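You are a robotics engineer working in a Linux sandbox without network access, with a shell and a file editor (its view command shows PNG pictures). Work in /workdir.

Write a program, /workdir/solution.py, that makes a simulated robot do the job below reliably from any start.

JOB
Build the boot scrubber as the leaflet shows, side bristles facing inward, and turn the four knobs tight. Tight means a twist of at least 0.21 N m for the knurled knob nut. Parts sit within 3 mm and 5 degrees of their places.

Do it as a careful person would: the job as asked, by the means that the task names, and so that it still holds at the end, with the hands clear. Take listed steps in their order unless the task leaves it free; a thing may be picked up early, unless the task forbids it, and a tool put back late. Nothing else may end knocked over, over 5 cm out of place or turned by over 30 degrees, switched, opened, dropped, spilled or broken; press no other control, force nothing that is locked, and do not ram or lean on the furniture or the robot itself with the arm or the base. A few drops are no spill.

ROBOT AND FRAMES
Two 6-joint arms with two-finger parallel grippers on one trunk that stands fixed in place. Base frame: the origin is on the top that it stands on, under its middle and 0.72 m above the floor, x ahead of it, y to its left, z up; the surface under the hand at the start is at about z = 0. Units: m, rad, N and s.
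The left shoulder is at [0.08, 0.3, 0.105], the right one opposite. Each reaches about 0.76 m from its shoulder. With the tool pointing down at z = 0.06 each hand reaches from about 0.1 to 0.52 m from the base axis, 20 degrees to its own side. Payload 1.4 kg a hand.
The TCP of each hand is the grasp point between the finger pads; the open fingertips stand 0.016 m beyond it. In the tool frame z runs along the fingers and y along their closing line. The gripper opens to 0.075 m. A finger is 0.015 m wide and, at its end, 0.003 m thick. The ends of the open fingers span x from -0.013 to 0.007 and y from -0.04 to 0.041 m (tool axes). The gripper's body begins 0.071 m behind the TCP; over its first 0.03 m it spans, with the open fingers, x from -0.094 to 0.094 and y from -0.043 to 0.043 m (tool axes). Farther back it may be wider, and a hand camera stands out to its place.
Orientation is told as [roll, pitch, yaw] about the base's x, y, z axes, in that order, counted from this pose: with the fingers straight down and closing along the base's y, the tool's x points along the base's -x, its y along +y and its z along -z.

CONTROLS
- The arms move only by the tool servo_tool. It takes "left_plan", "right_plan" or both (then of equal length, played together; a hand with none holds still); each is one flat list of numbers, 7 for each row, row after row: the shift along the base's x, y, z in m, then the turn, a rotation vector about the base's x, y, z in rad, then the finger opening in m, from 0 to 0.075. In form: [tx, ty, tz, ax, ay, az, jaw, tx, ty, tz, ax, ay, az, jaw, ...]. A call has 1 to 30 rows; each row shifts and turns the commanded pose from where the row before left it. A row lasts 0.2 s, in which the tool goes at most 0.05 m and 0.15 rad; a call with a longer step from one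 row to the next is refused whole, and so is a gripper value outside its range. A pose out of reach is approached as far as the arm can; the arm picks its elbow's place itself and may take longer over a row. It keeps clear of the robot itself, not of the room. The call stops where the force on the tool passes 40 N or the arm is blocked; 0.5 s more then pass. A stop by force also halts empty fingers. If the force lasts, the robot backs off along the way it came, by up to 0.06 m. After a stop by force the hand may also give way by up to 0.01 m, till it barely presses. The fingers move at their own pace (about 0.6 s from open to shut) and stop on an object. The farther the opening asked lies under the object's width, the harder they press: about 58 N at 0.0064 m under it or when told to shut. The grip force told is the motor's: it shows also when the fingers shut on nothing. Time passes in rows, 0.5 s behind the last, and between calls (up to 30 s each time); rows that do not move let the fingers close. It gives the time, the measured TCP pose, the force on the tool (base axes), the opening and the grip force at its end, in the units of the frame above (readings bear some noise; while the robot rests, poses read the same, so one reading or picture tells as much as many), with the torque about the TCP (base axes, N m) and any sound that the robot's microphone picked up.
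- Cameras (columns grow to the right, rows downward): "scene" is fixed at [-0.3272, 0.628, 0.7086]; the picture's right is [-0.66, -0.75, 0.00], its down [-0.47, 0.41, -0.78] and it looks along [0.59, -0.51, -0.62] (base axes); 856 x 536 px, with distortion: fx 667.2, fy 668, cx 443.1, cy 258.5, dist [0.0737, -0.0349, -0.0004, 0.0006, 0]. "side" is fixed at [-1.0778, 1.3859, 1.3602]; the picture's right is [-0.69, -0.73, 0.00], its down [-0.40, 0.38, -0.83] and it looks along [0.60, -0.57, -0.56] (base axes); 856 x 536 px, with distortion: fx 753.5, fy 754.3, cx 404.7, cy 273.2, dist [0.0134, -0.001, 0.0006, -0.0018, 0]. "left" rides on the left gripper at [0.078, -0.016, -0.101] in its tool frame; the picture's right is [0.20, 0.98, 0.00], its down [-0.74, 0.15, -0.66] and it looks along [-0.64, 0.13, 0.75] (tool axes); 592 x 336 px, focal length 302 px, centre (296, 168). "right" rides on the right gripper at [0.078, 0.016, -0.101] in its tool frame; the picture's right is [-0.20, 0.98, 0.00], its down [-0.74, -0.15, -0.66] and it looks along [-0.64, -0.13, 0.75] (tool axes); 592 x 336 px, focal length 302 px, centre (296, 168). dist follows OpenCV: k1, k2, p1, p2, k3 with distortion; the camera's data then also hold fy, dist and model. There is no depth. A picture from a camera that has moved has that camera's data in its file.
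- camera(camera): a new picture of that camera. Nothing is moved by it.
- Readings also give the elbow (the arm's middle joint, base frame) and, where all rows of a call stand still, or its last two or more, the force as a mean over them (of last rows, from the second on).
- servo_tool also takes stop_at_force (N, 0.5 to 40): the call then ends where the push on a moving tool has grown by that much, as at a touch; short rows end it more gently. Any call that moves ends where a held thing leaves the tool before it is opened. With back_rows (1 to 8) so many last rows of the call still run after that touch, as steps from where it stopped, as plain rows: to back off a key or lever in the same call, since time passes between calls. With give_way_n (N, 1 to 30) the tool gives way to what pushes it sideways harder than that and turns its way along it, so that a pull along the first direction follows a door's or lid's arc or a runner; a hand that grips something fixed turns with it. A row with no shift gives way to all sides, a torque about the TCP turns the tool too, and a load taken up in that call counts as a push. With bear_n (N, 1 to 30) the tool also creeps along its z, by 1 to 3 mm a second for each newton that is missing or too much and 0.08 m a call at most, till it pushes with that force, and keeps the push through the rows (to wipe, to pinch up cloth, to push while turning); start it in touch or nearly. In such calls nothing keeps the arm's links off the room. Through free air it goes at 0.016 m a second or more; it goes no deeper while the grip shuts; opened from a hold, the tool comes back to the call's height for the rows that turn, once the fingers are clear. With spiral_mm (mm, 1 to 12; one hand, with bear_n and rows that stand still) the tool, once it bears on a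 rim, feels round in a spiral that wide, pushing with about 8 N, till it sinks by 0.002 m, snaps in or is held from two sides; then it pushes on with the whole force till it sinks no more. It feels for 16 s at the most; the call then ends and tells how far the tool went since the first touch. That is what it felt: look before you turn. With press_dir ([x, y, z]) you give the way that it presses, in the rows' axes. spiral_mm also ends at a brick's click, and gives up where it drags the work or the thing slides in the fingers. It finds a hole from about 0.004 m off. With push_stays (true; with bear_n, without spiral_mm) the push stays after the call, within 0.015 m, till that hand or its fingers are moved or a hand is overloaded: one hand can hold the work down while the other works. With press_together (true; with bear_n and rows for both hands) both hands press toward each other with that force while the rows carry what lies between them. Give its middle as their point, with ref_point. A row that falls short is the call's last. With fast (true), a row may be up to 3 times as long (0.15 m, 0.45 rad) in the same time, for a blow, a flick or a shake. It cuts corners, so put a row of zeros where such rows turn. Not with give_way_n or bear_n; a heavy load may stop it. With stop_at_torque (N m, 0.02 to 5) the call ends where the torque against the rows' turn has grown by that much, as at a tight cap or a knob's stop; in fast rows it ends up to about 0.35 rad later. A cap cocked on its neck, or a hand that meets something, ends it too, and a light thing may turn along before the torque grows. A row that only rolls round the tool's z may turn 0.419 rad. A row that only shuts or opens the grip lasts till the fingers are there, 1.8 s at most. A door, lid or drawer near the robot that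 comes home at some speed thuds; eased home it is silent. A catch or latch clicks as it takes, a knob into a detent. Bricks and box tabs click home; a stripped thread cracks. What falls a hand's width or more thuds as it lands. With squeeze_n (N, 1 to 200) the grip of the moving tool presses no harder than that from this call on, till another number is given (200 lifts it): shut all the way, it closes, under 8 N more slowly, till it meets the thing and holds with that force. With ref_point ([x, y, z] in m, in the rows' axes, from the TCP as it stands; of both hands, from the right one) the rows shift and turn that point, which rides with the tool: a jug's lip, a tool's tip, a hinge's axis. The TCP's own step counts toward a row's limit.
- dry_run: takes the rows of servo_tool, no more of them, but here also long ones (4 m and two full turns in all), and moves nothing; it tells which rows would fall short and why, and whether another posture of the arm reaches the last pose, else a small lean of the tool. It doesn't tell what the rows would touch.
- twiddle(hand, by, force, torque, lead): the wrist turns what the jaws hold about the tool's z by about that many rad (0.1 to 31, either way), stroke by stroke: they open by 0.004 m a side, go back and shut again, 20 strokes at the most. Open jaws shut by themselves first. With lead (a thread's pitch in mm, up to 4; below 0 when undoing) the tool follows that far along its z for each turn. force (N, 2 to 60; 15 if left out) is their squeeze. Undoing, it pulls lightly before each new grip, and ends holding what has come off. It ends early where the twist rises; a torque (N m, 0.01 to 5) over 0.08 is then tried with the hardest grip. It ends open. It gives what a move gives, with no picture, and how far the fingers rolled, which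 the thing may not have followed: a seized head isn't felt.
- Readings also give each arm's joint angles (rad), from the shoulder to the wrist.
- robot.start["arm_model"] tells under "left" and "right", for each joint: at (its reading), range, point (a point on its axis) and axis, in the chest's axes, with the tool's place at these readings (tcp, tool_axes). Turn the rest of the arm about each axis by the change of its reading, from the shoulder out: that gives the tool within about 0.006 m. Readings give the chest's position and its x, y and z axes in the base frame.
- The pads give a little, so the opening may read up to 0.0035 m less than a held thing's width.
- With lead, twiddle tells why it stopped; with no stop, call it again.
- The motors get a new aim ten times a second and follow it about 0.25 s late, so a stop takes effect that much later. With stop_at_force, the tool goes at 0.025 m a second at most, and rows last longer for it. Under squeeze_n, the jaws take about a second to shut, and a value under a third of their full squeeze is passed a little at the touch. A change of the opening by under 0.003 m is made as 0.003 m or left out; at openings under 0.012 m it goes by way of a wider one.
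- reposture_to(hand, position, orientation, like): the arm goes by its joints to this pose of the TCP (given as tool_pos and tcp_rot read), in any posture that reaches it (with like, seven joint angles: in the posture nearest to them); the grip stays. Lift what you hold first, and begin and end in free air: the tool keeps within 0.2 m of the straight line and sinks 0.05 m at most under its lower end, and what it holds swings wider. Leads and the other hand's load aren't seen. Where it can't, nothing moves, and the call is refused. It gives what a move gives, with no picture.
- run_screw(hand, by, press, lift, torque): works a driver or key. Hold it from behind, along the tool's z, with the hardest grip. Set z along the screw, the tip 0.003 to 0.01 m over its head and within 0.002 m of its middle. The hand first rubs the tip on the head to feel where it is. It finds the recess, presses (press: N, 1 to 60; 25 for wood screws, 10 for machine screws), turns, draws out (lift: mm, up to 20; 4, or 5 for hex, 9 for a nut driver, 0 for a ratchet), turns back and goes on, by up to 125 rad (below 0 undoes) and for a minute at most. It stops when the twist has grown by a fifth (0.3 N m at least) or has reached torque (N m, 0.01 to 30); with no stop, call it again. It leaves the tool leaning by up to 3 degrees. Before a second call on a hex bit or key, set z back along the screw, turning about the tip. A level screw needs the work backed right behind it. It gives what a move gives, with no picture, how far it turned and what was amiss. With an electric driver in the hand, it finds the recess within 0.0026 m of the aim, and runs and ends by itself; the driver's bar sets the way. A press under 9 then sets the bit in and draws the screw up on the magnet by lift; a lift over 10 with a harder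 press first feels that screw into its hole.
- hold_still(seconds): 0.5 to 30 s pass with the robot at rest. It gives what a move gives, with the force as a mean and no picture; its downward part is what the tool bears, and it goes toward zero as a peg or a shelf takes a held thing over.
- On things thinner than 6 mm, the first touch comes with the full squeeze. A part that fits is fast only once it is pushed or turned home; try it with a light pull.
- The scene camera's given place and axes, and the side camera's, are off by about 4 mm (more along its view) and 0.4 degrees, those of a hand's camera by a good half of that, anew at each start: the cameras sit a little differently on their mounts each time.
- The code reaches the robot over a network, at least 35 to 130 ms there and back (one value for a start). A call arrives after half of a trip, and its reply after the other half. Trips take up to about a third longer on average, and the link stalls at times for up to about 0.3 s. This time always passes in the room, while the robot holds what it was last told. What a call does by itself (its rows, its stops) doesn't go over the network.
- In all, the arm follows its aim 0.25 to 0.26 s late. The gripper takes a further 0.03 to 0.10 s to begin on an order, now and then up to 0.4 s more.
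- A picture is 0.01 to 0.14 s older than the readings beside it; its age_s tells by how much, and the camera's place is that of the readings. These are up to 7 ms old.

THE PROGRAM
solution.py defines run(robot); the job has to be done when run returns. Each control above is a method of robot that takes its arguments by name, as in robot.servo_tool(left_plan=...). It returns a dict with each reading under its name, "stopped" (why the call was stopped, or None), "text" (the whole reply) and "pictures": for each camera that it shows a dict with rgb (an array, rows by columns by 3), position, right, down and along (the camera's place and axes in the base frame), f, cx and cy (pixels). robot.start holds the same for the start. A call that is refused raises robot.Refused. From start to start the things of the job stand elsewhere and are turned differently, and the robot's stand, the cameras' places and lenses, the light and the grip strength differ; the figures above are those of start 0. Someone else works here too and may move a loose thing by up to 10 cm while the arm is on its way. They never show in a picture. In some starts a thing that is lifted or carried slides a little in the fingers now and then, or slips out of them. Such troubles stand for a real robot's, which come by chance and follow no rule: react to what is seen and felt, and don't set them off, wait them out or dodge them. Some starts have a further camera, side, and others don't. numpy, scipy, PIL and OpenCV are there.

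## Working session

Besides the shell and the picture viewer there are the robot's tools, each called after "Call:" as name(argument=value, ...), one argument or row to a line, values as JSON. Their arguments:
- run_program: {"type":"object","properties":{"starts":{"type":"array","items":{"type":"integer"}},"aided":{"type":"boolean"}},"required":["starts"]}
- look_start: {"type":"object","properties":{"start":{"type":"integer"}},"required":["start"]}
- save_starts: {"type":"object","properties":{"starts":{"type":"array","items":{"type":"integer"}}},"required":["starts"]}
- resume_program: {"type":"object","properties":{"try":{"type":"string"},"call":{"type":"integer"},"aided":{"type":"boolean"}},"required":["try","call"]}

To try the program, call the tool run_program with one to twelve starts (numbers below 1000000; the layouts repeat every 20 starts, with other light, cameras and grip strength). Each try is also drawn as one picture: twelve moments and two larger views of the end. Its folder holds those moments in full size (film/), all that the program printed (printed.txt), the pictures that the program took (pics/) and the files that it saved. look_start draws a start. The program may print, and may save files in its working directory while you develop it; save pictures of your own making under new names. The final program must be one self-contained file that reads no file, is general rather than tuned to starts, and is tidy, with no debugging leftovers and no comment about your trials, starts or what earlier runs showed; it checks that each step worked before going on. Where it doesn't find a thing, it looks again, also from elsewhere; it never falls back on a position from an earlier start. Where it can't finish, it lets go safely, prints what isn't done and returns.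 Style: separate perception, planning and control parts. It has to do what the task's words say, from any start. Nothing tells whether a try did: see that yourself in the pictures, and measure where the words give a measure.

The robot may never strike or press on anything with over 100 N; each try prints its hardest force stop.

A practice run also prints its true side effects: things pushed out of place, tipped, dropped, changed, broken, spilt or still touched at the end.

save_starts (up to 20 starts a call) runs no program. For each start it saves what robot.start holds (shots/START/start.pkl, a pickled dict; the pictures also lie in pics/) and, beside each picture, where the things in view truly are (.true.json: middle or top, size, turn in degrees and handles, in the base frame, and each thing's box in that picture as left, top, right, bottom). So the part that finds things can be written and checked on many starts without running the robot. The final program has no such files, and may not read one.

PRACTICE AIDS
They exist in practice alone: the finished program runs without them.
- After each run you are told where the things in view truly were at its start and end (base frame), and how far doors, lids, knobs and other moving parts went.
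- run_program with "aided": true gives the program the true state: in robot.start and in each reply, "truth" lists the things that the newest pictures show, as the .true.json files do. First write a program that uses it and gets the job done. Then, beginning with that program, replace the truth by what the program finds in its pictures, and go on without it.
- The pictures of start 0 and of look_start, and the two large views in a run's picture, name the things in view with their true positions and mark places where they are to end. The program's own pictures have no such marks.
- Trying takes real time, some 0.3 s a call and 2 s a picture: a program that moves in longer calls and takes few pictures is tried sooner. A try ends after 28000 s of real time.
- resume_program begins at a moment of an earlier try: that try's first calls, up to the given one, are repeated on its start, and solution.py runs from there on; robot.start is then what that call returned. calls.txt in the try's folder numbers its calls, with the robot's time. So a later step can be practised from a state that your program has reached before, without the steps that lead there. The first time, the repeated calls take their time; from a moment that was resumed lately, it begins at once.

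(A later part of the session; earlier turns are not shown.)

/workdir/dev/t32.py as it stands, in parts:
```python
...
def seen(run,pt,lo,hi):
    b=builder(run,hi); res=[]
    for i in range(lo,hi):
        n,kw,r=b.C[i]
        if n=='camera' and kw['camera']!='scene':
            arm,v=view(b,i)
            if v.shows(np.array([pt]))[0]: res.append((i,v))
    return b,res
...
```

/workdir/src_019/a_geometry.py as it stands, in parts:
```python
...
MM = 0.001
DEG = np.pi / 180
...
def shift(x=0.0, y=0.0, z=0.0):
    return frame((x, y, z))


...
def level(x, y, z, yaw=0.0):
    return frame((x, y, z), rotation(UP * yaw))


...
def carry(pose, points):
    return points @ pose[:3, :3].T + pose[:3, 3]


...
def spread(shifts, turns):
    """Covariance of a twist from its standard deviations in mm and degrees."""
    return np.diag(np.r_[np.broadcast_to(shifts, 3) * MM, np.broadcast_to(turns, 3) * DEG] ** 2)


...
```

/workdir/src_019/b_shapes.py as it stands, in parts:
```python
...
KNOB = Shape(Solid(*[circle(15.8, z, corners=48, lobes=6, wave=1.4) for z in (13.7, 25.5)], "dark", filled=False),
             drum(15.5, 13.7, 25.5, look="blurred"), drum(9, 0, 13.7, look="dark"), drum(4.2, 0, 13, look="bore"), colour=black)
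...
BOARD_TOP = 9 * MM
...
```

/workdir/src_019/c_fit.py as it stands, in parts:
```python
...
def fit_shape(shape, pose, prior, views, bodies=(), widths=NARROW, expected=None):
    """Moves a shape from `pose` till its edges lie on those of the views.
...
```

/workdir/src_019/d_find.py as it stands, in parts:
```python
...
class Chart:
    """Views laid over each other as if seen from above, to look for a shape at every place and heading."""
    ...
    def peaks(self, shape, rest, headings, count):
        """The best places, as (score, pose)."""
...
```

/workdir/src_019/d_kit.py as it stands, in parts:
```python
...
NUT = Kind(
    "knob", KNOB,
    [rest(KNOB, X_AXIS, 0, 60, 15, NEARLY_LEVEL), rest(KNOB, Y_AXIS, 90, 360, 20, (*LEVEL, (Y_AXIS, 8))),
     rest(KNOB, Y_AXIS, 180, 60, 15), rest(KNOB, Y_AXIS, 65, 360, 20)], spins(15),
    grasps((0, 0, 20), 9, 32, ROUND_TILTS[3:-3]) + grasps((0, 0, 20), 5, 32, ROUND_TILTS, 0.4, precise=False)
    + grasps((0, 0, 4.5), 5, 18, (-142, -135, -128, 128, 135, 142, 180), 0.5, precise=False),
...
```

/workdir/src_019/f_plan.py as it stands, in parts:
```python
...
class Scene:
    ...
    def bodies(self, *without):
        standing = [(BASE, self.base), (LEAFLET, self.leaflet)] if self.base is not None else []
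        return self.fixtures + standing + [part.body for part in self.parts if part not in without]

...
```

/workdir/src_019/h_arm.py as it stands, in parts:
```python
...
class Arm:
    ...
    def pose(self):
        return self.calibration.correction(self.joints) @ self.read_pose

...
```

```bash
cd /workdir; cat src/g_transfer.py src/d_kit.py
```

```text
# =============================================================================
# Planning: how a part gets from where it lies to its seat
# =============================================================================

TAKE_GAP, RELEASE_GAP = 6 * MM, 4 * MM      # between each open finger and the part
STAGE_SPOTS = [(0.12, y) for y in (-0.15, -0.08, 0, 0.08, 0.15)] + [(x, y) for x in (0.045, 0.075) for y in (-0.125, 0.125)]
SLACK = 1.7 * MM                            # how far off a hand may be that holds a part on its seat
KNOB_OPENING = 0.044
FIRST_TURN = 90 * DEG                       # that a knob must get before it is let go


@dataclass
class Stop:
    """A hand at a part: the part's pose in the labelling that goes with the grasp, and the tool's."""
    cost: float
    pose: np.ndarray = None
    tool: np.ndarray = None
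    seat: np.ndarray = None
    topples: bool = False


class Transfer:
    """Finds the cheapest chain of grasps that brings a part to a seat, by way of the bare bench if need be."""

    SET_DOWN_COST = 3.0
    DROPS = np.array([0, 10, 20, 30]) * MM      # that a part may slide down its studs by itself
    WOBBLES = (0, 12 * DEG, -12 * DEG)          # off the part's own axes, which the closing fingers put right

    def __init__(self, kind, scene, terrain):
        self.kind, self.scene, self.terrain = kind, scene, terrain
        self.seats = np.array(scene.open_seats(kind))
        self.stages, self.remaining, self.puts = [], None, {}

    def seating(self, reach, grasp):
        """The best way to fit the part when it is held so."""
        kind, best = self.kind, Stop(np.inf)
        if not grasp.precise:
            return best

        def strain(poses):
            return reach.strain(poses @ grasp.pose, grasp.width + 2 * RELEASE_GAP, self.terrain, slack=SLACK)

        poses = (self.seats[:, None] @ kind.symmetries).reshape(-1, 4, 4)
        above = kind.entry - self.seats[0, 2, 3]
        drops = [above] if kind is NUT else self.DROPS if len(kind.holes) else [0]
        path = [shift(z=above + (0.012 if len(kind.holes) else 0.05)) @ poses]
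        if kind is NUT:
            path += [shift(z=above) @ poses @ turn(UP, -FIRST_TURN * share) for share in (0.5, 1)]
        costs = np.max([strain(stage) for stage in path], 0)
        costs += 1.2 * np.exp(-reach.sights(shift(z=above) @ poses @ grasp.pose, self.scene.marks).mean(1) / 0.05)
        able = np.flatnonzero(np.isfinite(costs))
        for drop in drops if len(able) else ():
            raised = shift(z=drop) @ poses[able]
            totals = costs[able] + strain(raised) + 35 * (drop - drops[0])
            index = totals.argmin()
            if totals[index] < best.cost:
                seat = self.seats[able[index] // len(kind.symmetries)]
                best = Stop(totals[index], raised[index], raised[index] @ grasp.pose, seat)
        return best

    def takings(self, reach, grasp, poses, terrain, floor, wobbles=(0,)):
        """The costs (poses, ways) of taking a part at each pose, and for each way its labelling and tool pose.

        The poses must differ only in place and heading.
        """
        labels = np.tile(self.kind.symmetries, (len(wobbles), 1, 1))
        extra = 5 * np.abs(np.repeat(wobbles, len(self.kind.symmetries)))
        holds = np.concatenate([self.kind.symmetries @ grasp.pose @ turn_about(10 * MM * UP, X_AXIS * wobble)
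                                for wobble in wobbles])
        _, closing, along, _ = (poses[0, 2] @ holds).T
        fair = (along < -0.6) & (np.abs(closing) < 0.5)
        if not fair.any():
            return np.full((len(poses), 1), np.inf), None, None
        labels, holds, extra = labels[fair], holds[fair], extra[fair]
        tools = (poses[:, None] @ holds).reshape(-1, 4, 4)
        opening = grasp.width + 2 * TAKE_GAP
        costs = reach.strain(tools, opening, terrain, floor) + 2 * np.abs(tools[:, 2, 1])
        costs[reach.calibration.solve(drawn_back(tools, 0.045))[1] < 0.04] = np.inf
        return costs.reshape(len(poses), -1) + extra, labels, holds

    def taking(self, reach, grasp, part, terrain):
        """The best way to take a part with a grasp."""
        floor = max(lowest(part.pose[None], part.kind.shape.corners)[0] + 1 * MM,
                    BOARD_TOP - 1 * MM if part.middle[0] > STAGE_EDGE else 0)
        costs, labels, holds = self.takings(reach, grasp, part.pose[None], terrain, floor, self.WOBBLES)
        best = costs.argmin()
        if np.isinf(costs[0, best]):
            return Stop(np.inf)
        return Stop(costs[0, best] + grasp.cost, part.pose @ labels[best], part.pose @ holds[best])

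    def lay_out_stages(self):
        """For each way to lie, on the bench and on the boards: the poses that have room."""
        shape = self.kind.shape
        for way, (spots, floor) in itertools.product(self.kind.rests, ((STAGE_SPOTS, 0), (self.scene.vacant, BOARD_TOP))):
            if way.leans and len(spots):
                yaws = [0] if self.kind.phases and way is self.kind.rests[0] else np.arange(0, 360, 22.5) * DEG
                poses = np.array([level(x, y, floor, yaw) @ way.pose for x, y in spots for yaw in yaws])
                bare = (carry_all(poses, shape.corners)[:, 0].max(1) < STAGE_EDGE) | (floor > 0)
                poses = poses[bare & (self.terrain.room(poses, shape.skin) > 15 * MM)]
                if len(poses):
                    self.stages.append((way, poses, floor))

    def puttings(self, reach, grasp):
        """The ways to set the part down when it is held so: its poses and leans, the stages they lead to, their costs."""
        if (reach, grasp) not in self.puts:
            shape, first, found = self.kind.shape, 0, [(np.zeros((0, 4, 4)), [], np.zeros(0, int), [])]
            for way, poses, floor in self.stages:
                for axis, degrees in way.leans:
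                    leans = self.kind.symmetries @ turn_about(shape.middle, axis * degrees * DEG)
                    _, closing, along, _ = (poses[0, 2] @ leans @ grasp.pose).T
                    for lean in leans[(along < -0.6) & ((np.abs(closing) < 0.13) | (abs(degrees) > 30))]:
                        leaning = poses @ lean
                        leaning[:, 2, 3] += floor - lowest(leaning, shape.corners)
                        tools = leaning @ grasp.pose
                        costs = reach.strain(tools, grasp.width + 2 * RELEASE_GAP, self.terrain, floor + 1 * MM)
                        costs += abs(degrees) / 15 + 25 * np.maximum(0.1 - poses[:, 0, 3], 0)
                        costs[reach.calibration.solve(drawn_back(tools, 0.045))[1] < 0.04] = np.inf
                        found.append((leaning, [abs(degrees)] * len(poses), first + np.arange(len(poses)), costs + self.SET_DOWN_COST))
                first += len(poses)
            self.puts[reach, grasp] = [np.concatenate(column) for column in zip(*found)]
        return self.puts[reach, grasp]

    def putting(self, reach, grasp):
        """The best way to set the part down, with all that is still to do then counted in."""
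        poses, leans, stages, costs = self.puttings(reach, grasp)
        if not len(poses):
            return Stop(np.inf)
        totals = costs + self.remaining[stages]
        best = totals.argmin()
        return Stop(totals[best], poses[best], poses[best] @ grasp.pose, topples=leans[best] > 12)

    def rate_stages(self, seatings):
        """Works out what it costs to get the part from each stage to its seat, given the costs of seating it."""
        self.lay_out_stages()
        takes = {hold: np.concatenate([[], *[self.takings(*hold, poses, self.terrain, floor + 1 * MM)[0].min(1)
                                             for _, poses, floor in self.stages]]) + hold[1].cost for hold in seatings}
        onward = seatings
        for _ in range(4):
            self.remaining = np.min([takes[hold] + onward[hold] for hold in takes], 0)
            onward = {hold: min(cost, self.putting(*hold).cost) for hold, cost in seatings.items()}
        return onward

    def choose(self, reaches, parts, setbacks):
        """The part to take next, with the reach, the grasp and the stop to take it by; None if there is no way.

        `setbacks` counts those that each part, and each pair of reach and grasp, have led to.
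        """
        seatings = {hold: self.seating(*hold).cost for hold in itertools.product(reaches, self.kind.grasps)}
        picks = [(part, *hold, self.taking(*hold, part, terrain))
                 for part, terrain in zip(parts, map(self.scene.terrain, parts)) for hold in seatings]

        def best(onward):
            costs = [stop.cost + onward[reach, grasp] + 0.5 * (setbacks[part] + setbacks[reach, grasp])
                     for part, reach, grasp, stop in picks]
            return picks[np.argmin(costs)], min(costs)

        pick, self.cost = best(seatings)
        if self.cost > self.SET_DOWN_COST + 0.5:
            pick, self.cost = best(self.rate_stages(seatings))
        return pick if np.isfinite(self.cost) else None

    def destination(self, reach, grasp):
        """Where to bring the part now that it is held so."""
        stop = self.seating(reach, grasp)
        return stop if self.remaining is None else min(stop, self.putting(reach, grasp), key=lambda stop: stop.cost)

    def nearest_stage(self, reach, grasp):
        """The easiest way to be rid of the part that leaves it where it can be taken again."""
        self.rate_stages({(reach, other): 0.0 for other in self.kind.grasps})
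        return self.putting(reach, grasp)


@dataclass
class Stroke:
    """A clockwise turn of a knob by a hand that goes round with it."""
    reach: Reach
    grasp: Grasp
    first: float        # the knob's heading at the start
    angle: float


def longest_stroke(reaches, seat, terrain):
    """The best way to turn the knob above a seat."""
    step, best, merit = 7.5 * DEG, None, 0.0
    yaws = -np.arange(48) * step
    for reach, grasp in itertools.product(reaches, [grasp for grasp in NUT.grasps if grasp.precise]):
        tools = np.array([level(*seat[:3, 3], yaw) for yaw in yaws]) @ grasp.pose
        able = np.max([reach.strain(shift(z=z) @ tools, KNOB_OPENING, terrain, slack=SLACK) for z in (0, 0.014)], 0) < 1.2
        for first in np.flatnonzero(able & ~np.roll(able, 1)):
            angle = min(np.argmin(np.roll(able, -first)) - 1, 40) * step
            if angle / (1 + 1.5 * grasp.cost) > merit:
                best, merit = Stroke(reach, grasp, yaws[first], angle), angle / (1 + 1.5 * grasp.cost)
    return best


# =============================================================================
# The kit: how its parts lie, how they can be held, and where they go
# =============================================================================

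@dataclass(eq=False)
class Grasp:
    pose: np.ndarray        # of the tool, in the part's frame
    width: float
    cost: float = 0.0
    precise: bool = True    # whether the part can be fitted when it is held so


@dataclass(eq=False)
class Rest:
    """A way to lie on a level top."""
    pose: np.ndarray
    headings: np.ndarray    # those that look different
    leans: tuple = ()       # (axis, degrees) by which the part may be off when it is let go to lie so


@dataclass(eq=False)
class Kind:
    name: str
    shape: Shape
    rests: list
    symmetries: np.ndarray
    grasps: list
    seats: list             # poses in the frame of the scrubber's base
    holes: np.ndarray       # where the studs enter
    phases: tuple = ()      # of a round part: turns about its axis to try in fits

    @property
    def marks(self):
        """The points by which the part is lined up."""
        return self.holes if len(self.holes) else np.array([[-0.1, 0, 0], [0.1, 0, 0]])

    @property
    def entry(self):
        """The height at which the part first meets the scrubber."""
        return STUD_TOP * MM if len(self.holes) else RIB_TOP * MM


@dataclass(eq=False)
class Part:
    kind: Kind
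    pose: np.ndarray
    fitted: bool = False
    tight: bool = False

    @property
    def body(self):
        return self.kind.shape, self.pose

    @property
    def middle(self):
        return carry(self.pose, self.kind.shape.middle)


def rest(shape, axis, degrees, period, step, leans=()):
    tipped = turn(axis, degrees * DEG)
    pose = frame(-np.r_[carry(tipped, shape.middle)[:2], carry(tipped, shape.corners)[:, 2].min()]) @ tipped
    return Rest(pose, np.arange(0, period, step) * DEG, leans)


def grasps(point, depth, width, tilts, cost=0.0, roll=0, spin=0, precise=True):
    """Grasps with the fingertips `depth` beyond a point (mm), tilted about their closing line (degrees).

    Without roll and spin they come from above and close along y, with the camera towards -x.
    """
    centre = frame(np.multiply(point, MM)) @ turn(X_AXIS, roll * DEG) @ turn(UP, spin * DEG)
    return [Grasp(centre @ turn(Y_AXIS, -tilt * DEG) @ frame(axes=TOOL_DOWN) @ shift(z=depth * MM - FINGERTIP),
                  width * MM, cost + 0.4 * min(abs(tilt) / 45, 1) ** 2, precise) for tilt in tilts]


def spins(step):
    return np.array([turn(UP, angle * DEG) for angle in range(0, 360, step)])


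def on_studs(height):
    return [shift(x * MM, y * MM, height * MM) for x, y in STUDS]


def righting(point, width, roll):
    """Grasps on a long part that has fallen over, by which it can be tipped."""
    return [grasp for spin in (0, 180) for x in (-25, 25)
            for grasp in grasps(np.add(point, (x, 0, 0)), 8, width, (0, 20), 1, roll, spin, precise=False)]


def side_brush(name, shape, height):
    holds = [grasp for spin, sign in ((0, -1), (180, 1)) for x, cost in ((0, 0.4), (20, 0.1), (40, 0))
             for grasp in grasps((sign * x, 14, 20), 9, 52, LONG_TILTS, cost, spin=spin)]
    holds += [grasp for spin in (0, 180) for grasp in grasps((0, 14, 22), 6, 52, (0, 12, 25), 0.7, spin=spin)]
    return Kind(
        f"{name} side brush", shape,
        [rest(shape, X_AXIS, 0, 360, 3, (*LEVEL, (X_AXIS, 38), (X_AXIS, -45))), rest(shape, X_AXIS, 90, 180, 3),
         rest(shape, X_AXIS, -90, 180, 3)], np.array([np.eye(4), turn_about(shape.middle, Y_AXIS * np.pi)]),
        holds + righting((0, 30, 16), 24, -90) + righting((0, -2, 16), 32, 90),
        [level(0, y * MM, height * MM, yaw) for y, yaw in ((-100, 0), (100, np.pi))],
        np.array([[-85, 0, 0], [85, 0, 0]]) * MM)


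LONG_TILTS = (-25, -12, 0, 12, 22, 32, 40)
ROUND_TILTS = (-90, -65, -52, -45, -36, -25, -12, 0, 12, 25, 36, 45, 52, 65, 90)
LEVEL = ((X_AXIS, 0),)
NEARLY_LEVEL = (*LEVEL, (Y_AXIS, 9), (Y_AXIS, -9))
TOPPLING = (*LEVEL, (X_AXIS, 42), (X_AXIS, 48))

SOLE = Kind(
    "red sole brush", SOLE_BRUSH,
    [rest(SOLE_BRUSH, X_AXIS, 0, 180, 3, TOPPLING), rest(SOLE_BRUSH, X_AXIS, 90, 360, 3, TOPPLING[1:]),
     rest(SOLE_BRUSH, X_AXIS, 180, 180, 3)], spins(180),
    [grasp for x, cost in ((-30, 0), (0, 0), (30, 0.4)) for grasp in grasps((x, 0, 29), 9, 31, LONG_TILTS, cost)]
    + righting((0, 12, 20), 40, -90) + righting((0, 0, 5), 40, 180),
    [shift(0, y * MM, 10 * MM) for y in (-50, 0, 50)], np.zeros((0, 3)))
BAR = Kind(
    "scraper bar", SCRAPER_BAR,
    [rest(SCRAPER_BAR, X_AXIS, 0, 180, 2, TOPPLING), rest(SCRAPER_BAR, X_AXIS, 113, 360, 3),
     rest(SCRAPER_BAR, X_AXIS, 22, 360, 3)], spins(180),
    [grasp for x, cost in ((-50, 0), (-28, 0.2), (0, 0.7)) for grasp in grasps((x, 0, 19), 8, 3, LONG_TILTS, cost)]
    + [grasp for spin in (0, 180) for grasp in grasps((0, 7, 1.7), 4, 3.4, (0,), 1, roll=-90, spin=spin, precise=False)],
    [level(x * MM, 0, 26 * MM, np.pi / 2) for x in (85, -85)], np.array([[-100, 0, 0], [100, 0, 0]]) * MM)
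SPACER = Kind(
    "sleeve", SLEEVE, [rest(SLEEVE, X_AXIS, 0, 1, 1, NEARLY_LEVEL), rest(SLEEVE, Y_AXIS, 90, 180, 15, LEVEL)],
    np.concatenate([spins(15), spins(15) @ turn_about(SLEEVE.middle, Y_AXIS * np.pi)]),
    grasps((0, 0, 14), 9, 20, ROUND_TILTS[3:-3]) + grasps((0, 0, 18), 6, 20, (-12, 0, 12), 0.5)
    + grasps((0, 0, 12), 4, 20, (-65, -52, -45, 45, 52, 65), 0.3)
    + [grasp for y in (4, 6.5) for grasp in grasps((0, y, 12), 4, 24, (0,), y / 8, roll=-90, precise=False)],
    on_studs(30), np.zeros((1, 3)), phases=(0,))
BLUE_SIDE, YELLOW_SIDE = side_brush("blue", BLUE_BRUSH, 54.5), side_brush("yellow", YELLOW_BRUSH, 86.5)
NUT = Kind(
    "knob", KNOB,
    [rest(KNOB, X_AXIS, 0, 60, 15, NEARLY_LEVEL), rest(KNOB, Y_AXIS, 90, 360, 20, (*LEVEL, (Y_AXIS, 8))),
     rest(KNOB, Y_AXIS, 180, 60, 15), rest(KNOB, Y_AXIS, 65, 360, 20)], spins(15),
    grasps((0, 0, 20), 9, 32, ROUND_TILTS[3:-3]) + grasps((0, 0, 20), 5, 32, ROUND_TILTS, 0.4, precise=False)
    + grasps((0, 0, 4.5), 5, 18, (-142, -135, -128, 128, 135, 142, 180), 0.5, precise=False),
    on_studs(118), np.zeros((1, 3)), phases=(0, 20 * DEG, -20 * DEG))
KINDS = (SOLE, BAR, SPACER, BLUE_SIDE, YELLOW_SIDE, NUT)       # in the leaflet's order
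```

```bash
cd /workdir; cat dev/t44.py dev/t45.py dev/t38.py dev/t47.py dev/t49.py dev/t42.py; cat dev/rp.py
```

```text
from t32 import *
pt=np.array((0.376-0.004,-0.361+0.002,0.025))
b,res=seen('019_start46',pt,1185,1357); print([i for i,_ in res])
ims=[]
for i,v in res[:12]:
    p=v.project(pt).astype(int); im=np.pad(v.image[:,:,::-1].astype(np.uint8),((80,80),(80,80),(0,0)))[p[1]:p[1]+160,p[0]:p[0]+160]
    im=cv2.resize(im,None,fx=2,fy=2,interpolation=cv2.INTER_CUBIC); cv2.putText(im,str(i),(3,18),0,0.6,(0,255,255),2); ims.append(im)
out(ims,4)
V=[v for i,v in res if 1215<i<=1232]
ch=Chart(V,pt[:2]+[[-.1,-.1],[.1,.1]])
for way in NUT.rests:
    for fl in (0,BOARD_TOP):
        for s,P in ch.peaks(KNOB,shift(z=fl)@way.pose,way.headings,1):
            f=fit_shape(KNOB,P,spread(4,6),V,b.scene.bodies(),widths=(4,3,2,1.5,1.3))
            print(round(np.degrees(np.arccos(way.pose[2,2]))),fl,round(s,2),(carry(P,KNOB.middle)/MM).round(),round(np.degrees(np.arctan2(P[1,2],P[0,2]))),'fit',round(f.support,2),round(f.weakest,2),(carry(f.pose,KNOB.middle)/MM).round(),round(np.degrees(np.arccos(f.pose[2,2]))))
from t32 import *
pt=np.array((0.376-0.004,-0.361+0.002,0.025))
b,res=seen('019_start46',pt,1185,1357)
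V=[v for i,v in res if 1215<i<=1232]
ch=Chart(V,pt[:2]+[[-.1,-.1],[.1,.1]])
way=NUT.rests[1]
s,P=ch.peaks(KNOB,shift(z=BOARD_TOP)@way.pose,way.headings,1)[0]
f=fit_shape(KNOB,P,spread(4,6),V,b.scene.bodies(),widths=(4,3,2,1.5,1.3))
ims=[]
for i,v in res[:6]:
    g=locate(NUT,f.pose,spread(2.5,2),[v],b.scene.bodies(),1)
    print(i,round(g.support,2),round(g.weakest,2),((g.pose-f.pose)[:3,3]/MM).round(1))
    p=v.project(pt).astype(int)
    for T in (f.pose,g.pose):
        im=overlay(v,[(KNOB,T)],3); im=np.pad(im,((150,150),(150,150),(0,0)))[3*p[1]:3*p[1]+300,3*p[0]:3*p[0]+300]; ims.append(im)
out(ims,4)
from t33 import *
np.set_printoptions(precision=0)
for run in sys.argv[1:]:
    b,V=first_views(run); F=[]
    for side in V:
        ch=chart_of(b,V,side); solid=b.scene.bodies()
        for kind in KINDS:
            fits=spot(kind,ch,solid,len(kind.seats),(0,BOARD_TOP)); solid+=[(kind.shape,p) for m,p in fits[:len(kind.seats)] if m>SURE]
            F+=[(m,kind,p) for m,p in fits]
    print(run,flush=True)
    for kind in KINDS:
        fs=sorted([f for f in F if f[1] is kind],key=lambda f:-f[0]); n=len(kind.seats)
        print('  ',kind.name[:6],[round(float(f[0]),2) for f in fs[:n]],'|',*[f"{f[0]:.2f}{carry(f[2],kind.shape.middle)/MM}" for f in fs[n:n+2]], *[f" weak:{carry(f[2],kind.shape.middle)/MM} t{np.degrees(np.arccos(f[2][2,2])):.0f}" for f in fs[:n] if f[0]<0.3])
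from rp import *
import re,sys
from multiprocessing import Pool
core.note=lambda *a:None
SLAB=Shape(block(-125,125,-120,120,0,20,spacing=50))
def groups(run,name):
    G=[];to=None
    for l in open(rec.rundir(run)+'/notes.txt'):
        if '] TO True' in l: to=np.array(re.search(r'True \[(.*?)\]',l).group(1).split(),float)*MM
        if 'VERIFY '+name in l:
            n=int(l[1:5]); k=int(l.split(name)[1].split()[0])
            if k==1: G.append([to,[],'ok'])
            G[-1][1].append(n)
        if 'SETBACK the '+name in l and ('down on' in l or 'show on' in l): G[-1][2]='BAD'
    return G
def work(run):
    o=[]
    for to,calls,res in groups(run,'red sole brush'):
        b=builder(run,calls[0]-1); sc=b.scene
        seat=min([sc.base@s for s in SOLE.seats],key=lambda s:np.linalg.norm(s[:3,3]-to))
        sc.parts=[p for p in sc.parts if p.fitted or np.abs(p.middle-seat[:3,3])[1]>0.15]
        V=[];line=[]
        for c in calls:
            arm,v=view(b,c); corr=b.scout.base_in(arm,v)
            if corr is None: continue
            v.pose=corr@v.pose; V.append(v)
            prior=spread_about(frame(carry(seat,SOLE.shape.middle)),seat,(1.5,1.5,4),(3,2,1))
            fit=locate(SOLE,seat,prior,V,sc.bodies()+[(SLAB,sc.base)])
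            marks=SOLE.shape.box[SOLE.shape.box[:,2]==0]+[0,0,.0148]
            misses=np.linalg.norm(carry(fit.pose,marks)-carry(seat,marks),axis=1)
            levers=np.c_[np.tile(UP,(4,1)),np.cross(marks,UP)]
            doubts=np.sqrt(np.diag(levers@np.linalg.solve(fit.information+np.linalg.inv(prior),levers.T)))
            line.append(f'{fit.support:.2f}:{misses.max()/MM:.1f}+{doubts.max()/MM:.1f}')
        o.append(f'{run[2:3]}/{run[-2:]} {calls[0]} {res} '+' '.join(line))
    return o
if __name__=='__main__':
    runs=sorted(os.path.basename(r) for r in glob.glob('/workdir/runs/01[89]_*'))
    with Pool(4) as p:
        for o in p.imap(work,runs): print(' | '.join(o),flush=True)
from t47 import *
def work(run):
    o=[]
    for to,calls,res in groups(run,'red sole brush'):
        b=builder(run,calls[0]-1); sc=b.scene
        seat=min([sc.base@s for s in SOLE.seats],key=lambda s:np.linalg.norm(s[:3,3]-to))
        sc.parts=[p for p in sc.parts if p.fitted or np.abs(p.middle-seat[:3,3])[1]>0.15]
        V=[];line=[]; B=sc.bodies()+[(SLAB,sc.base)]
        for c in calls[:3]:
            arm,v=view(b,c); corr=b.scout.base_in(arm,v)
            if corr is None: continue
            v.pose=corr@v.pose; V.append(v)
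            centre=frame(carry(seat,SOLE.shape.middle))
            f0=fit_shape(SOLE.shape,seat,spread_about(centre,seat,(1,.7,.3),(.4,.1,.4)),V,B)
            fit=locate(SOLE,seat,spread_about(centre,seat,(1.5,1.5,4),(3,2,1)),V,B)
            line.append(f'{100*f0.support:.0f}/{100*fit.support:.0f}')
        o.append(f'{run[2:3]}/{run[-2:]} {"" if res=="ok" else res+str(calls[0])} '+' '.join(line))
    return o
if __name__=='__main__':
    runs=sorted(os.path.basename(r) for r in glob.glob('/workdir/runs/01[89]_*'))
    with Pool(2) as p:
        for o in p.imap(work,runs): print(' | '.join(o),flush=True)
from rp import *
import time,sys
from collections import Counter
core.note=lambda *a:None
def chain(run,n,kind,only=None,add=None):
    b=builder(run,n); sc=b.scene
    if add is not None: sc.parts.append(Part(kind,add))
    if not sc.loose(kind): print(run,n,'no loose'); return
    parts=sc.loose(kind) if only is None else [min(sc.loose(kind),key=lambda p:np.linalg.norm(p.middle[:2]-only))]
    for hop in range(4):
        t=time.time(); tr=Transfer(kind,sc,sc.terrain()); ch=tr.choose([x.reach for x in b.arms],parts,Counter())
        if not ch: print(run,n,'NONE'); return
        part,reach,grasp,stop=ch; arm=[x for x in b.arms if x.reach is reach][0]
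        tr.terrain=sc.terrain(part); d=tr.destination(reach,Grasp(grasp.pose,grasp.width,precise=grasp.precise))
        print(run,n,describe(part),arm.side,'grasp',kind.grasps.index(grasp),'cost %.1f %.1f'%(tr.cost,stop.cost),'->',d.seat is not None,d.pose is not None and (carry(d.pose,kind.shape.middle)/MM).round(),'%.1f'%d.cost,'%.0fs'%(time.time()-t),flush=True)
        if d.seat is not None or d.pose is None: return
        part.pose=settled(kind,d.pose); parts=[part]
        if d.topples: print('topples'); return
if __name__=='__main__':
    for run,n in (('018_start24',410),('018_start23',412),('018_start36',456),('018_start21',422),('018_start20',549)): chain(run,n,YELLOW_SIDE)
    chain('018_start25',365,BLUE_SIDE)
    chain('018_start21',835,NUT,add=level(0.468,-0.458,BOARD_TOP,0)@NUT.rests[2].pose)
    for y in range(0,360,45): chain('018_start21',835,NUT,add=level(0.468,-0.458,BOARD_TOP,y*DEG)@NUT.rests[1].pose)
    chain('018_start20',333,SPACER); chain('018_start20',392,SPACER); chain('018_start28',324,SPACER); chain('018_start24',316,SPACER)
    chain('018_start20',876,NUT); chain('018_start23',728,NUT)
"""offline replay: builder(run, ck) and view(b, C, call)"""
import rec
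from core import *
import glob,os
SC = np.array([MM] * 3 + [DEG] * 3)
import core
def note(*a): print(*a)
core.note=note; core.SC=SC
src=open('/workdir/dev/harness.py').read()
exec(src[src.index('def describe'):src.index('def jt')],core.__dict__); exec(src[src.index('def restore'):src.index('def checkpoint')],core.__dict__)
describe=core.describe
np.set_printoptions(precision=3)
class Fake: pass
def cks(run): return sorted(int(os.path.basename(f)[:-4]) for f in glob.glob(rec.rundir(run)+'/ck/*.pkl'))
def builder(run,call):
    d=rec.rundir(run); rb=Fake(); rb.start=pickle.load(open(d+'/start.pkl','rb')); b=Builder(rb)
    b.arms=b.scout.arms; b.link=b.scout.link
    k=[c for c in cks(run) if c<=call]
    if k: core.restore(b,pickle.load(open(f'{d}/ck/{k[-1]}.pkl','rb')))
    b.C=rec.calls(run); return b
def view(b,call):
    n,kw,r=b.C[call]; side=kw['camera']; arm=[a for a in b.arms if a.side==side][0]
    i=call
    while 'left_tool_pos' not in b.C[i][2]: i-=1
    b.link.readings=b.C[i][2]
    return arm,arm.view(rec.pic(r['pictures'][side]))
def out(ims,cols=2,S=1): sheet(ims,cols,'/workdir/v/a.png',S)
```

```bash
cd /workdir; cat src/c_fit.py; cat src/b_shapes.py; cat dev/t33.py dev/t32.py
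```

```text
# =============================================================================
# Perception: fitting shapes to the edges in pictures
# =============================================================================

def camera_pose(picture):
    axes = np.transpose([picture["right"], picture["down"], picture["along"]])
    return frame(picture["position"], Rotation.from_matrix(axes).as_matrix())


def sample(image, pixels):
    """The image's values at an array (rows, columns, 2) of places."""
    places = np.ascontiguousarray(pixels, np.float32)
    return cv2.remap(image, places, None, cv2.INTER_LINEAR, borderMode=cv2.BORDER_REPLICATE)


def edge_field(image, blur):
    """Edges as complex numbers that turn twice as fast as they do, so that texture cancels out."""
    image = np.log(cv2.GaussianBlur(image, (0, 0), 0.7) + 15)
    slopes = (cv2.Sobel(image, -1, 1, 0) + 1j * cv2.Sobel(image, -1, 0, 1)) / 8
    edges = (slopes ** 2).mean(2)
    edges /= np.abs(edges) + 0.035 ** 2
    return cv2.GaussianBlur(edges.real, (0, 0), blur) + 1j * cv2.GaussianBlur(edges.imag, (0, 0), blur)


class View:
    """A picture with the pose of its camera and the (shape, pose) pairs that rode along with it."""

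    def __init__(self, picture, pose, riders=()):
        self.image = picture["rgb"].astype(np.float32)
        self.focal, self.centre = picture["f"], np.array([picture["cx"], picture["cy"]]) - 0.5
        self.size = np.array(self.image.shape[1::-1])
        self.pose, self.riders = pose, list(riders)
        if "dist" in picture:
            lens, ideal = (np.c_[[self.focal, 0, 0], [0, fy, 0], [*self.centre, 1]] for fy in (picture["fy"], self.focal))
            self.image = cv2.undistort(self.image, lens, np.array(picture["dist"]), None, ideal)

    @property
    def eye(self):
        return self.pose[:3, 3]

    def project(self, points):
        local = (points - self.eye) @ self.pose[:3, :3]
        return self.centre + self.focal * local[..., :2] / np.maximum(local[..., 2:], 1e-3)

    def frames(self, pixels, border=4):
        return ((pixels > border) & (pixels < self.size - 1 - border)).all(-1)

    def shows(self, points, bodies=()):
        """Which points are in the picture and hidden by neither the bodies nor the riders."""
        shown = self.frames(self.project(points))
        rays = points[shown] - self.eye
        low, high = (self.eye + pick(rays, 0, initial=0) for pick in (np.min, np.max))
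        for shape, pose in [*self.riders, *bodies]:
            corners = carry(pose, shape.box)
            if shown.any() and (corners.min(0) < high).all() and (corners.max(0) > low).all():
                back = inverse(pose)
                shown[shown] = ~shape.hides(carry(back, self.eye), carry(back, points[shown]))
        return shown

    @cached_property
    def clear(self):
        """For each pixel, 1 if it looks past the riders and 0 if not."""
        columns, rows = np.meshgrid(*[np.arange(3, size, 6) for size in self.size])
        rays = np.c_[(np.c_[columns.ravel(), rows.ravel()] - self.centre) / self.focal, np.ones(rows.size)]
        shown = self.shows(carry(self.pose, rays)).reshape(rows.shape).astype(np.float32)
        return cv2.resize(cv2.erode(shown, None), tuple(self.size))


@dataclass
class Outline:
    """The edge points of a shape that one view should show."""
    points: np.ndarray      # in the shape's frame
    pixels: np.ndarray
    normals: np.ndarray     # across the edge, in the picture, away from the solid
    shaded: np.ndarray      # where it is known to get brighter along the normal
    weights: np.ndarray     # the share of an independent measurement that each is worth
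    colour: callable        # that shows behind the other edges, if one is known


def outline(view, shape, pose, bodies=()):
    sight = unit(carry(inverse(pose), view.eye) - shape.points)
    face, flank = (shape.faces * sight).sum(1), (shape.flanks * sight).sum(1)
    crease = ((shape.faces * shape.flanks).sum(1) < 0.8) & (face > 0.05) & (flank > 0.05)
    rim = (face > 0) != (flank > 0)
    relief, bore, dark = shape.looks == "relief", shape.looks == "bore", shape.looks == "dark"
    wanted = np.where(relief, (flank > 0.15) & (np.abs(shape.faces[:, 2]) > 0.9), rim | (crease & ~dark))
    wanted = np.where(bore | (shape.looks == "opening"), face > 0.2, wanted)
    if dark.any():      # such edges don't show against the shape itself
        beside = shape.points + 1.5 * MM * unit(shape.faces + shape.flanks)
        wanted &= ~(dark & shape.hides(carry(inverse(pose), view.eye), beside - 0.05 * sight))
    index = np.flatnonzero(wanted)
    index = index[view.shows(carry(pose, shape.points[index]), [(shape, pose), *bodies])]
    points = shape.points[index]

    def moved(offsets):
        return view.project(carry(pose, points + offsets))

    pixels = moved(0)
    along = (moved(shape.steps[index] / 10) - pixels) * 10
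    normals = unit(along[:, ::-1] * [-1, 1])
    inward = np.where((relief | bore)[index, None], shape.inward[index], -shape.faces[index] - shape.flanks[index])
    normals[((moved(inward * 0.1 * MM) - pixels) * normals).sum(1) > 0] *= -1
    weights = np.minimum(np.linalg.norm(along, axis=1) / 4, 1)
    return Outline(points, pixels, normals, (relief | bore | dark)[index], weights, shape.vivid and shape.colour)


def find_edges(view, line, width):
    """For each point of an outline: how far across it the picture's edge lies, and how clear that is."""
    span = np.ceil(2.5 * width + 2)
    offsets = np.arange(-span, span + 0.25, 0.5)
    across = line.pixels[:, None] + offsets[:, None] * line.normals[:, None]
    along = (line.normals[:, ::-1] * [-1, 1])[:, None]
    profiles = np.mean([sample(view.image, across + step * along) for step in (-1.3, 0, 1.3)], 0)
    slopes = 2 * gaussian_filter1d(profiles, 1.2, axis=1, order=1, mode="nearest")
    shaded = line.shaded[:, None]
    strength = np.where(shaded, np.maximum(slopes.mean(2), 0), np.sqrt((slopes ** 2).mean(2)))
    strength /= profiles.mean((1, 2))[:, None] + 20
    inner = strength[:, 1:-1]
    peaks = (inner >= strength[:, :-2]) & (inner > strength[:, 2:])
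    if line.colour:
        behind = line.colour(cv2.cvtColor(profiles, cv2.COLOR_RGB2HSV))[:, np.maximum(np.arange(1, len(offsets) - 1) - 4, 0)]
        peaks &= shaded | (behind > 0.3)
    merit = peaks * np.minimum(inner, 0.08 + 0.2 * inner) * np.exp(-0.5 * (offsets[1:-1] / (1.5 * width)) ** 2)
    rows, best = np.arange(len(merit)), merit.argmax(1) + 1
    before, peak, after = (strength[rows, best + step] for step in (-1, 0, 1))
    clarity = np.clip((peak - 0.015) / 0.04, 0, 1) * (merit.max(1) > 0)
    refined = offsets[best] + 0.25 * (before - after) / np.minimum(before - 2 * peak + after, -1e-9)
    return np.where(clarity > 0, refined, 0), clarity


@dataclass
class Fit:
    pose: np.ndarray
    information: np.ndarray     # what the pictures tell about a twist in the shape's frame
    found: np.ndarray           # the edge points that are there, by the shape's axis that they lie across
    wanted: np.ndarray          # those that should be

    @property
    def amount(self):
        return self.found.sum()

    @property
    def support(self):
        """The share of the expected edges that are there."""
        return self.amount / max(self.wanted.sum(), 1e-9)

    @property
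    def weakest(self):
        """That share across the axis where it is least."""
        return ((self.found + 1) / (self.wanted + 1.3)).min()


NARROW, WIDE = (4, 3, 2, 1.3, 1, 1), (6, 4, 3, 2, 1.3, 1, 1)        # pixels within which edges are sought, round by round


def fit_shape(shape, pose, prior, views, bodies=(), widths=NARROW, expected=None):
    """Moves a shape from `pose` till its edges lie on those of the views.

    `prior` is the covariance of the pose about `expected` (by default the given pose).
    """
    anchor, stiffness = inverse(pose if expected is None else expected), np.linalg.inv(prior)
    result = Fit(pose, np.zeros((6, 6)), np.zeros(3), np.zeros(3))
    for width in widths:
        matches = []
        for view in views:
            line = outline(view, shape, pose, bodies)
            if len(line.points):
                offsets, clarity = find_edges(view, line, width)
                matches.append((view, line, (line.pixels * line.normals).sum(1) + offsets, clarity * line.weights))
        if not matches:
            break
        for _ in range(3):
            information, pull, found, wanted = np.zeros((6, 6)), np.zeros(6), np.zeros(3), np.zeros(3)
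            for view, line, goals, weights in matches:
                relative = inverse(view.pose) @ pose
                local = carry(relative, line.points)
                depth = np.maximum(local[:, 2:], 1e-3)
                reach = (local[:, :2] / depth * line.normals).sum(1, keepdims=True)
                misses = goals - line.normals @ view.centre - view.focal * reach[:, 0]
                slopes = (view.focal / depth * np.c_[line.normals, -reach]) @ relative[:3, :3]
                jacobian = np.c_[slopes, np.cross(line.points, slopes)]
                trust = weights / (1 + (misses / (0.5 * width)) ** 2) / width ** 2
                information += jacobian.T @ (jacobian * trust[:, None])
                pull += jacobian.T @ (trust * misses)
                found += (weights * np.exp(-0.5 * (misses / 0.8) ** 2)) @ unit(slopes) ** 2
                wanted += line.weights @ unit(slopes) ** 2
            step = np.linalg.solve(information + stiffness, pull - stiffness @ to_twist(anchor @ pose))
            pose = pose @ from_twist(step)
        result = Fit(pose, information, found, wanted)
    return result


# =============================================================================
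# Colours and shapes of the kit, the hand and the room (mm)
# =============================================================================

def tint(hue, leeway, saturation):
    """A function that tells for each pixel of an HSV image how well it has this colour."""
    def likeness(image):
        miss = np.abs((image[..., 0] - hue + 180) % 360 - 180)
        return np.clip(2 - miss / leeway, 0, 1) * np.clip(3 * image[..., 1] / saturation - 2, 0, 1)
    return likeness


def grey(image):
    return np.clip(2 - image[..., 1] / 0.17, 0, 1)


def black(image):
    brightness = image[..., 2]
    return grey(image) * np.clip(3.2 - 3.2 * brightness / np.median(brightness[brightness > 1]), 0, 1)


GREEN, RED, BLUE, YELLOW = tint(135, 30, 0.35), tint(0, 13, 0.35), tint(219, 20, 0.35), tint(55, 10, 0.42)

STUDS = [(x, y) for x in (85, -85) for y in (-100, 100)]
STUD_TOP = 128.4
PLATE_TOP = 12
RIB_TOP = 18
PITCH = 1.25 * MM
KNOB_LEAD_IN = 3.2 * MM     # how far a knob is down its stud once it has taken the thread

BASE = Shape(
    block(-129.6, 129.6, -124.4, 124.4, 0, 10.8, spacing=5),
    *[Solid(rectangle(-101, 101, y - 4.7, y + 4.7, PLATE_TOP), rectangle(-101, 101, y - 2.1, y + 2.1, RIB_TOP), "relief", 5)
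      for y in (-75, -25, 25, 75)],
    *[Solid(rectangle(*sorted((s * 105.3, s * 112.4)), -81, 81, PLATE_TOP),
            rectangle(*sorted((s * 107.9, s * 112.9)), -81, 81, 19.5), "relief", 5) for s in (-1, 1)],
    *[drum(3.8, PLATE_TOP, STUD_TOP, x, y, corners=16) for x, y in STUDS], colour=GREEN)
SOLE_BRUSH = Shape(block(-104.8, 104.8, -19.7, 19.7, 0, 14.8), block(-70, 70, -16, 16, 14.8, 40, look="blurred"),
                   colour=RED, vivid=True)
SCRAPER_BAR = Shape(block(-114, 114, -11.9, 11.9, 0, 3.4), block(-71.6, 71.6, -1.5, 1.5, 3.4, 28),
                    drum(5, 0, 3.4, -100, look="opening"), drum(5, 0, 3.4, 100, look="opening"), colour=grey)
SLEEVE = Shape(drum(10.1, 0, 24.1, corners=24), drum(4.5, 0, 24.1, look="bore"), colour=grey)
BLUE_BRUSH, YELLOW_BRUSH = (
    Shape(block(-103, 103, -12, 12, 0, 32), block(-65, 65, 12, 40, 4, 28, look="blurred"),
          drum(4.9, 0, 32, -85, look="bore"), drum(4.9, 0, 32, 85, look="bore"), colour=colour, vivid=True)
    for colour in (BLUE, YELLOW))
KNOB = Shape(Solid(*[circle(15.8, z, corners=48, lobes=6, wave=1.4) for z in (13.7, 25.5)], "dark", filled=False),
             drum(15.5, 13.7, 25.5, look="blurred"), drum(9, 0, 13.7, look="dark"), drum(4.2, 0, 13, look="bore"), colour=black)

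OPEN = 0.075
FINGERTIP = 0.016
TOOL_DOWN = np.diag([-1.0, 1.0, -1.0])
FINGERS = [Shape(Solid(rectangle(-72, 7, *sorted((0, s * 25)), -70), rectangle(-7, 7, *sorted((0, s * 3)), 16)),
                 Solid(rectangle(-94, 7, *sorted((0, s * 25)), -72), rectangle(-70, 6, *sorted((0, s * 22)), -52)))
           for s in (-1, 1)]
PALM = Shape(block(-94, 9, -42, 42, -98, -69), drum(30, -200, -98, x=-44), block(-14, 80, -22, 22, -130, -112))
CAMERA = Shape(block(-17, 17, -17, 17, -32, 1))
WRIST = Shape(drum(88, -200, -131, x=-44, spacing=10))

LEAFLET = Shape(Solid(rectangle(156, 330, -195, 210, 0), rectangle(245, 330, -195, 210, 310), spacing=10))
MAST = Shape(drum(52, 0, 45, spacing=10), drum(45, 45, 105, spacing=10),
             Solid(circle(28, 100), circle(28, 600, x=-180), spacing=10))
ARM_FOOT = Shape(drum(45, 0, 350, spacing=10), block(-38, 38, -102, 102, 0, 4, spacing=10))
BENCH = np.array([[-0.14, -0.545], [0.68, 0.655]])
WALLS = Shape(block(675, 750, -750, 750, 0, 900, spacing=200), block(-300, 750, -750, -545, 0, 900, spacing=200))
BOARD_TOP = 9 * MM


def fingers(tool, opening):
    return [(shape, tool @ shift(y=s * opening / 2)) for s, shape in zip((-1, 1), FINGERS)]


def overlaps(shape, pose, bodies):
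    """Whether a good part of a shape lies inside any of the (shape, pose) pairs."""
    points = carry(pose, shape.skin[::5])
    return any((other.distance(carry(inverse(place), points)) < 2 * MM).mean() > 0.15 for other, place in bodies)


from rp import *
import re
def first_views(run):
    L=open(rec.rundir(run)+'/notes.txt').read().split('\n')
    lo=[int(l[1:5]) for l in L if '] base ' in l][0]; hi=[int(l[1:5]) for l in L if '] find ' in l][0]
    b=builder(run,lo); V={'left':[],'right':[]}
    for i in range(lo,hi+1):
        n,kw,r=b.C[i]
        if n=='camera': V[kw['camera']].append(view(b,i)[1])
    return b,V
def chart_of(b,V,side):
    sc=b.scout; d=[np.linalg.norm(sc.grid-a.calibration.chain.foot,axis=1) for a in sc.arms]
    mine=(d[side=='right']==np.min(d,0))&(sc.interest>0.2)&(np.min(d,0)<0.6)
    return Chart(V[side],np.array([sc.grid[mine].min(0)-0.07,sc.grid[mine].max(0)+0.07])[:,:2])
if __name__=='__main__':
  np.set_printoptions(precision=2)
  for s in sys.argv[1:]:
    b,V=first_views('018_start'+s); print(s)
    for side in V:
        ch=chart_of(b,V,side); solid=b.scene.bodies()
        for kind in (SOLE,BAR):
            fits=spot(kind,ch,solid,len(kind.seats),(0,BOARD_TOP)); solid+=[(kind.shape,f.pose) for f in fits[:len(kind.seats)] if f.merit>SURE]
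        for f in fits: print(' ',side,round(f.merit,2),round(f.support,2),f.found/f.wanted,f.wanted.round(),(carry(f.pose,BAR.shape.middle)/MM).round(),round(np.degrees(np.arccos(f.pose[2,2]))))
from rp import *
def seen(run,pt,lo,hi):
    b=builder(run,hi); res=[]
    for i in range(lo,hi):
        n,kw,r=b.C[i]
        if n=='camera' and kw['camera']!='scene':
            arm,v=view(b,i)
            if v.shows(np.array([pt]))[0]: res.append((i,v))
    return b,res
if __name__=='__main__':
    ims=[]
    for run,pt,lo,hi in (('018_start32',(0.246,0.525,0.021),40,226),('018_start35',(0.217,0.548,0.007),40,288)):
        b,res=seen(run,pt,lo,hi); print(run,[i for i,_ in res])
        for i,v in res[:4]:
            im=overlay(v,[],1,txt=f'{run} {i}'); p=v.project(np.array(pt)); cv2.circle(im,tuple(p.astype(int)),3,(0,0,255),-1); ims.append(im)
    out(ims,2)
```

```bash
cd /workdir/dev; cat > t50.py <<'EOF'
from t32 import *
import time
pt=np.array((0.376-0.004,-0.361+0.002,0.025))
b,res=seen('019_start46',pt,1185,1357); print([i for i,_ in res])
for lo,hi in ((1185,1215),(1215,1232),(1232,1290),(1290,1357)):
    V=[v for i,v in res if lo<i<=hi]
    if not V: continue
    ch=Chart(V,pt[:2]+[[-.1,-.1],[.1,.1]])
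    c=[(s,P,k) for k,way in enumerate(NUT.rests) for fl in (0,BOARD_TOP) for s,P in ch.peaks(KNOB,shift(z=fl)@way.pose,way.headings,1)]
    s,P,k=max(c,key=lambda c:c[0]); m=carry(P,KNOB.middle); print(lo,len(V),round(s,2),k,(m/MM).round())
    t=time.time(); R=[]
    for k,way in enumerate(NUT.rests):
        for yaw in way.headings:
            Q=level(*m[:2],BOARD_TOP,yaw)@way.pose
            f=fit_shape(KNOB,Q,spread(4,6),V,b.scene.bodies(),widths=(4,3,2,1.5,1.3))
            R.append((min(f.support,1.3*f.weakest),k,round(yaw/DEG),(carry(f.pose,KNOB.middle)/MM).round(),round(np.degrees(np.arccos(f.pose[2,2]))),round(np.degrees(np.arctan2(f.pose[1,2],f.pose[0,2]))),round(f.amount)))
    for r in sorted(R,key=lambda r:-r[0])[:5]: print('   ',round(r[0],2),*r[1:])
    print(time.time()-t)
EOF
python t50.py
```

```text
[1219, 1223, 1228, 1230, 1236, 1242, 1244, 1293, 1295, 1301, 1305, 1344, 1346]
1215 4 0.19 0 [ 376. -357.   22.]
    0.8 1 0 [ 374. -359.   28.] 90 10 111
    0.8 1 20 [ 374. -359.   28.] 90 11 109
    0.71 1 40 [ 374. -358.   28.] 90 13 95
    0.55 3 20 [ 375. -358.   28.] 66 16 71
    0.54 3 0 [ 375. -358.   28.] 66 13 70
2.561645030975342
1232 3 0.2 2 [ 380. -361.   22.]
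    0.73 1 0 [ 374. -359.   27.] 89 10 69
    0.72 1 20 [ 374. -359.   27.] 90 12 68
    0.5 3 0 [ 374. -359.   26.] 70 5 44
    0.47 1 260 [ 377. -356.   26.] 90 -102 44
    0.46 1 100 [ 377. -362.   25.] 86 110 45
1.942112684249878
1290 6 0.19 0 [ 376. -359.   13.]
    0.82 1 0 [ 374. -359.   27.] 90 10 190
    0.82 1 20 [ 374. -359.   27.] 90 10 188
    0.69 1 40 [ 374. -359.   27.] 90 13 148
    0.51 3 0 [ 374. -358.   28.] 70 14 111
    0.48 3 20 [ 374. -358.   29.] 67 20 97
3.5451202392578125
```

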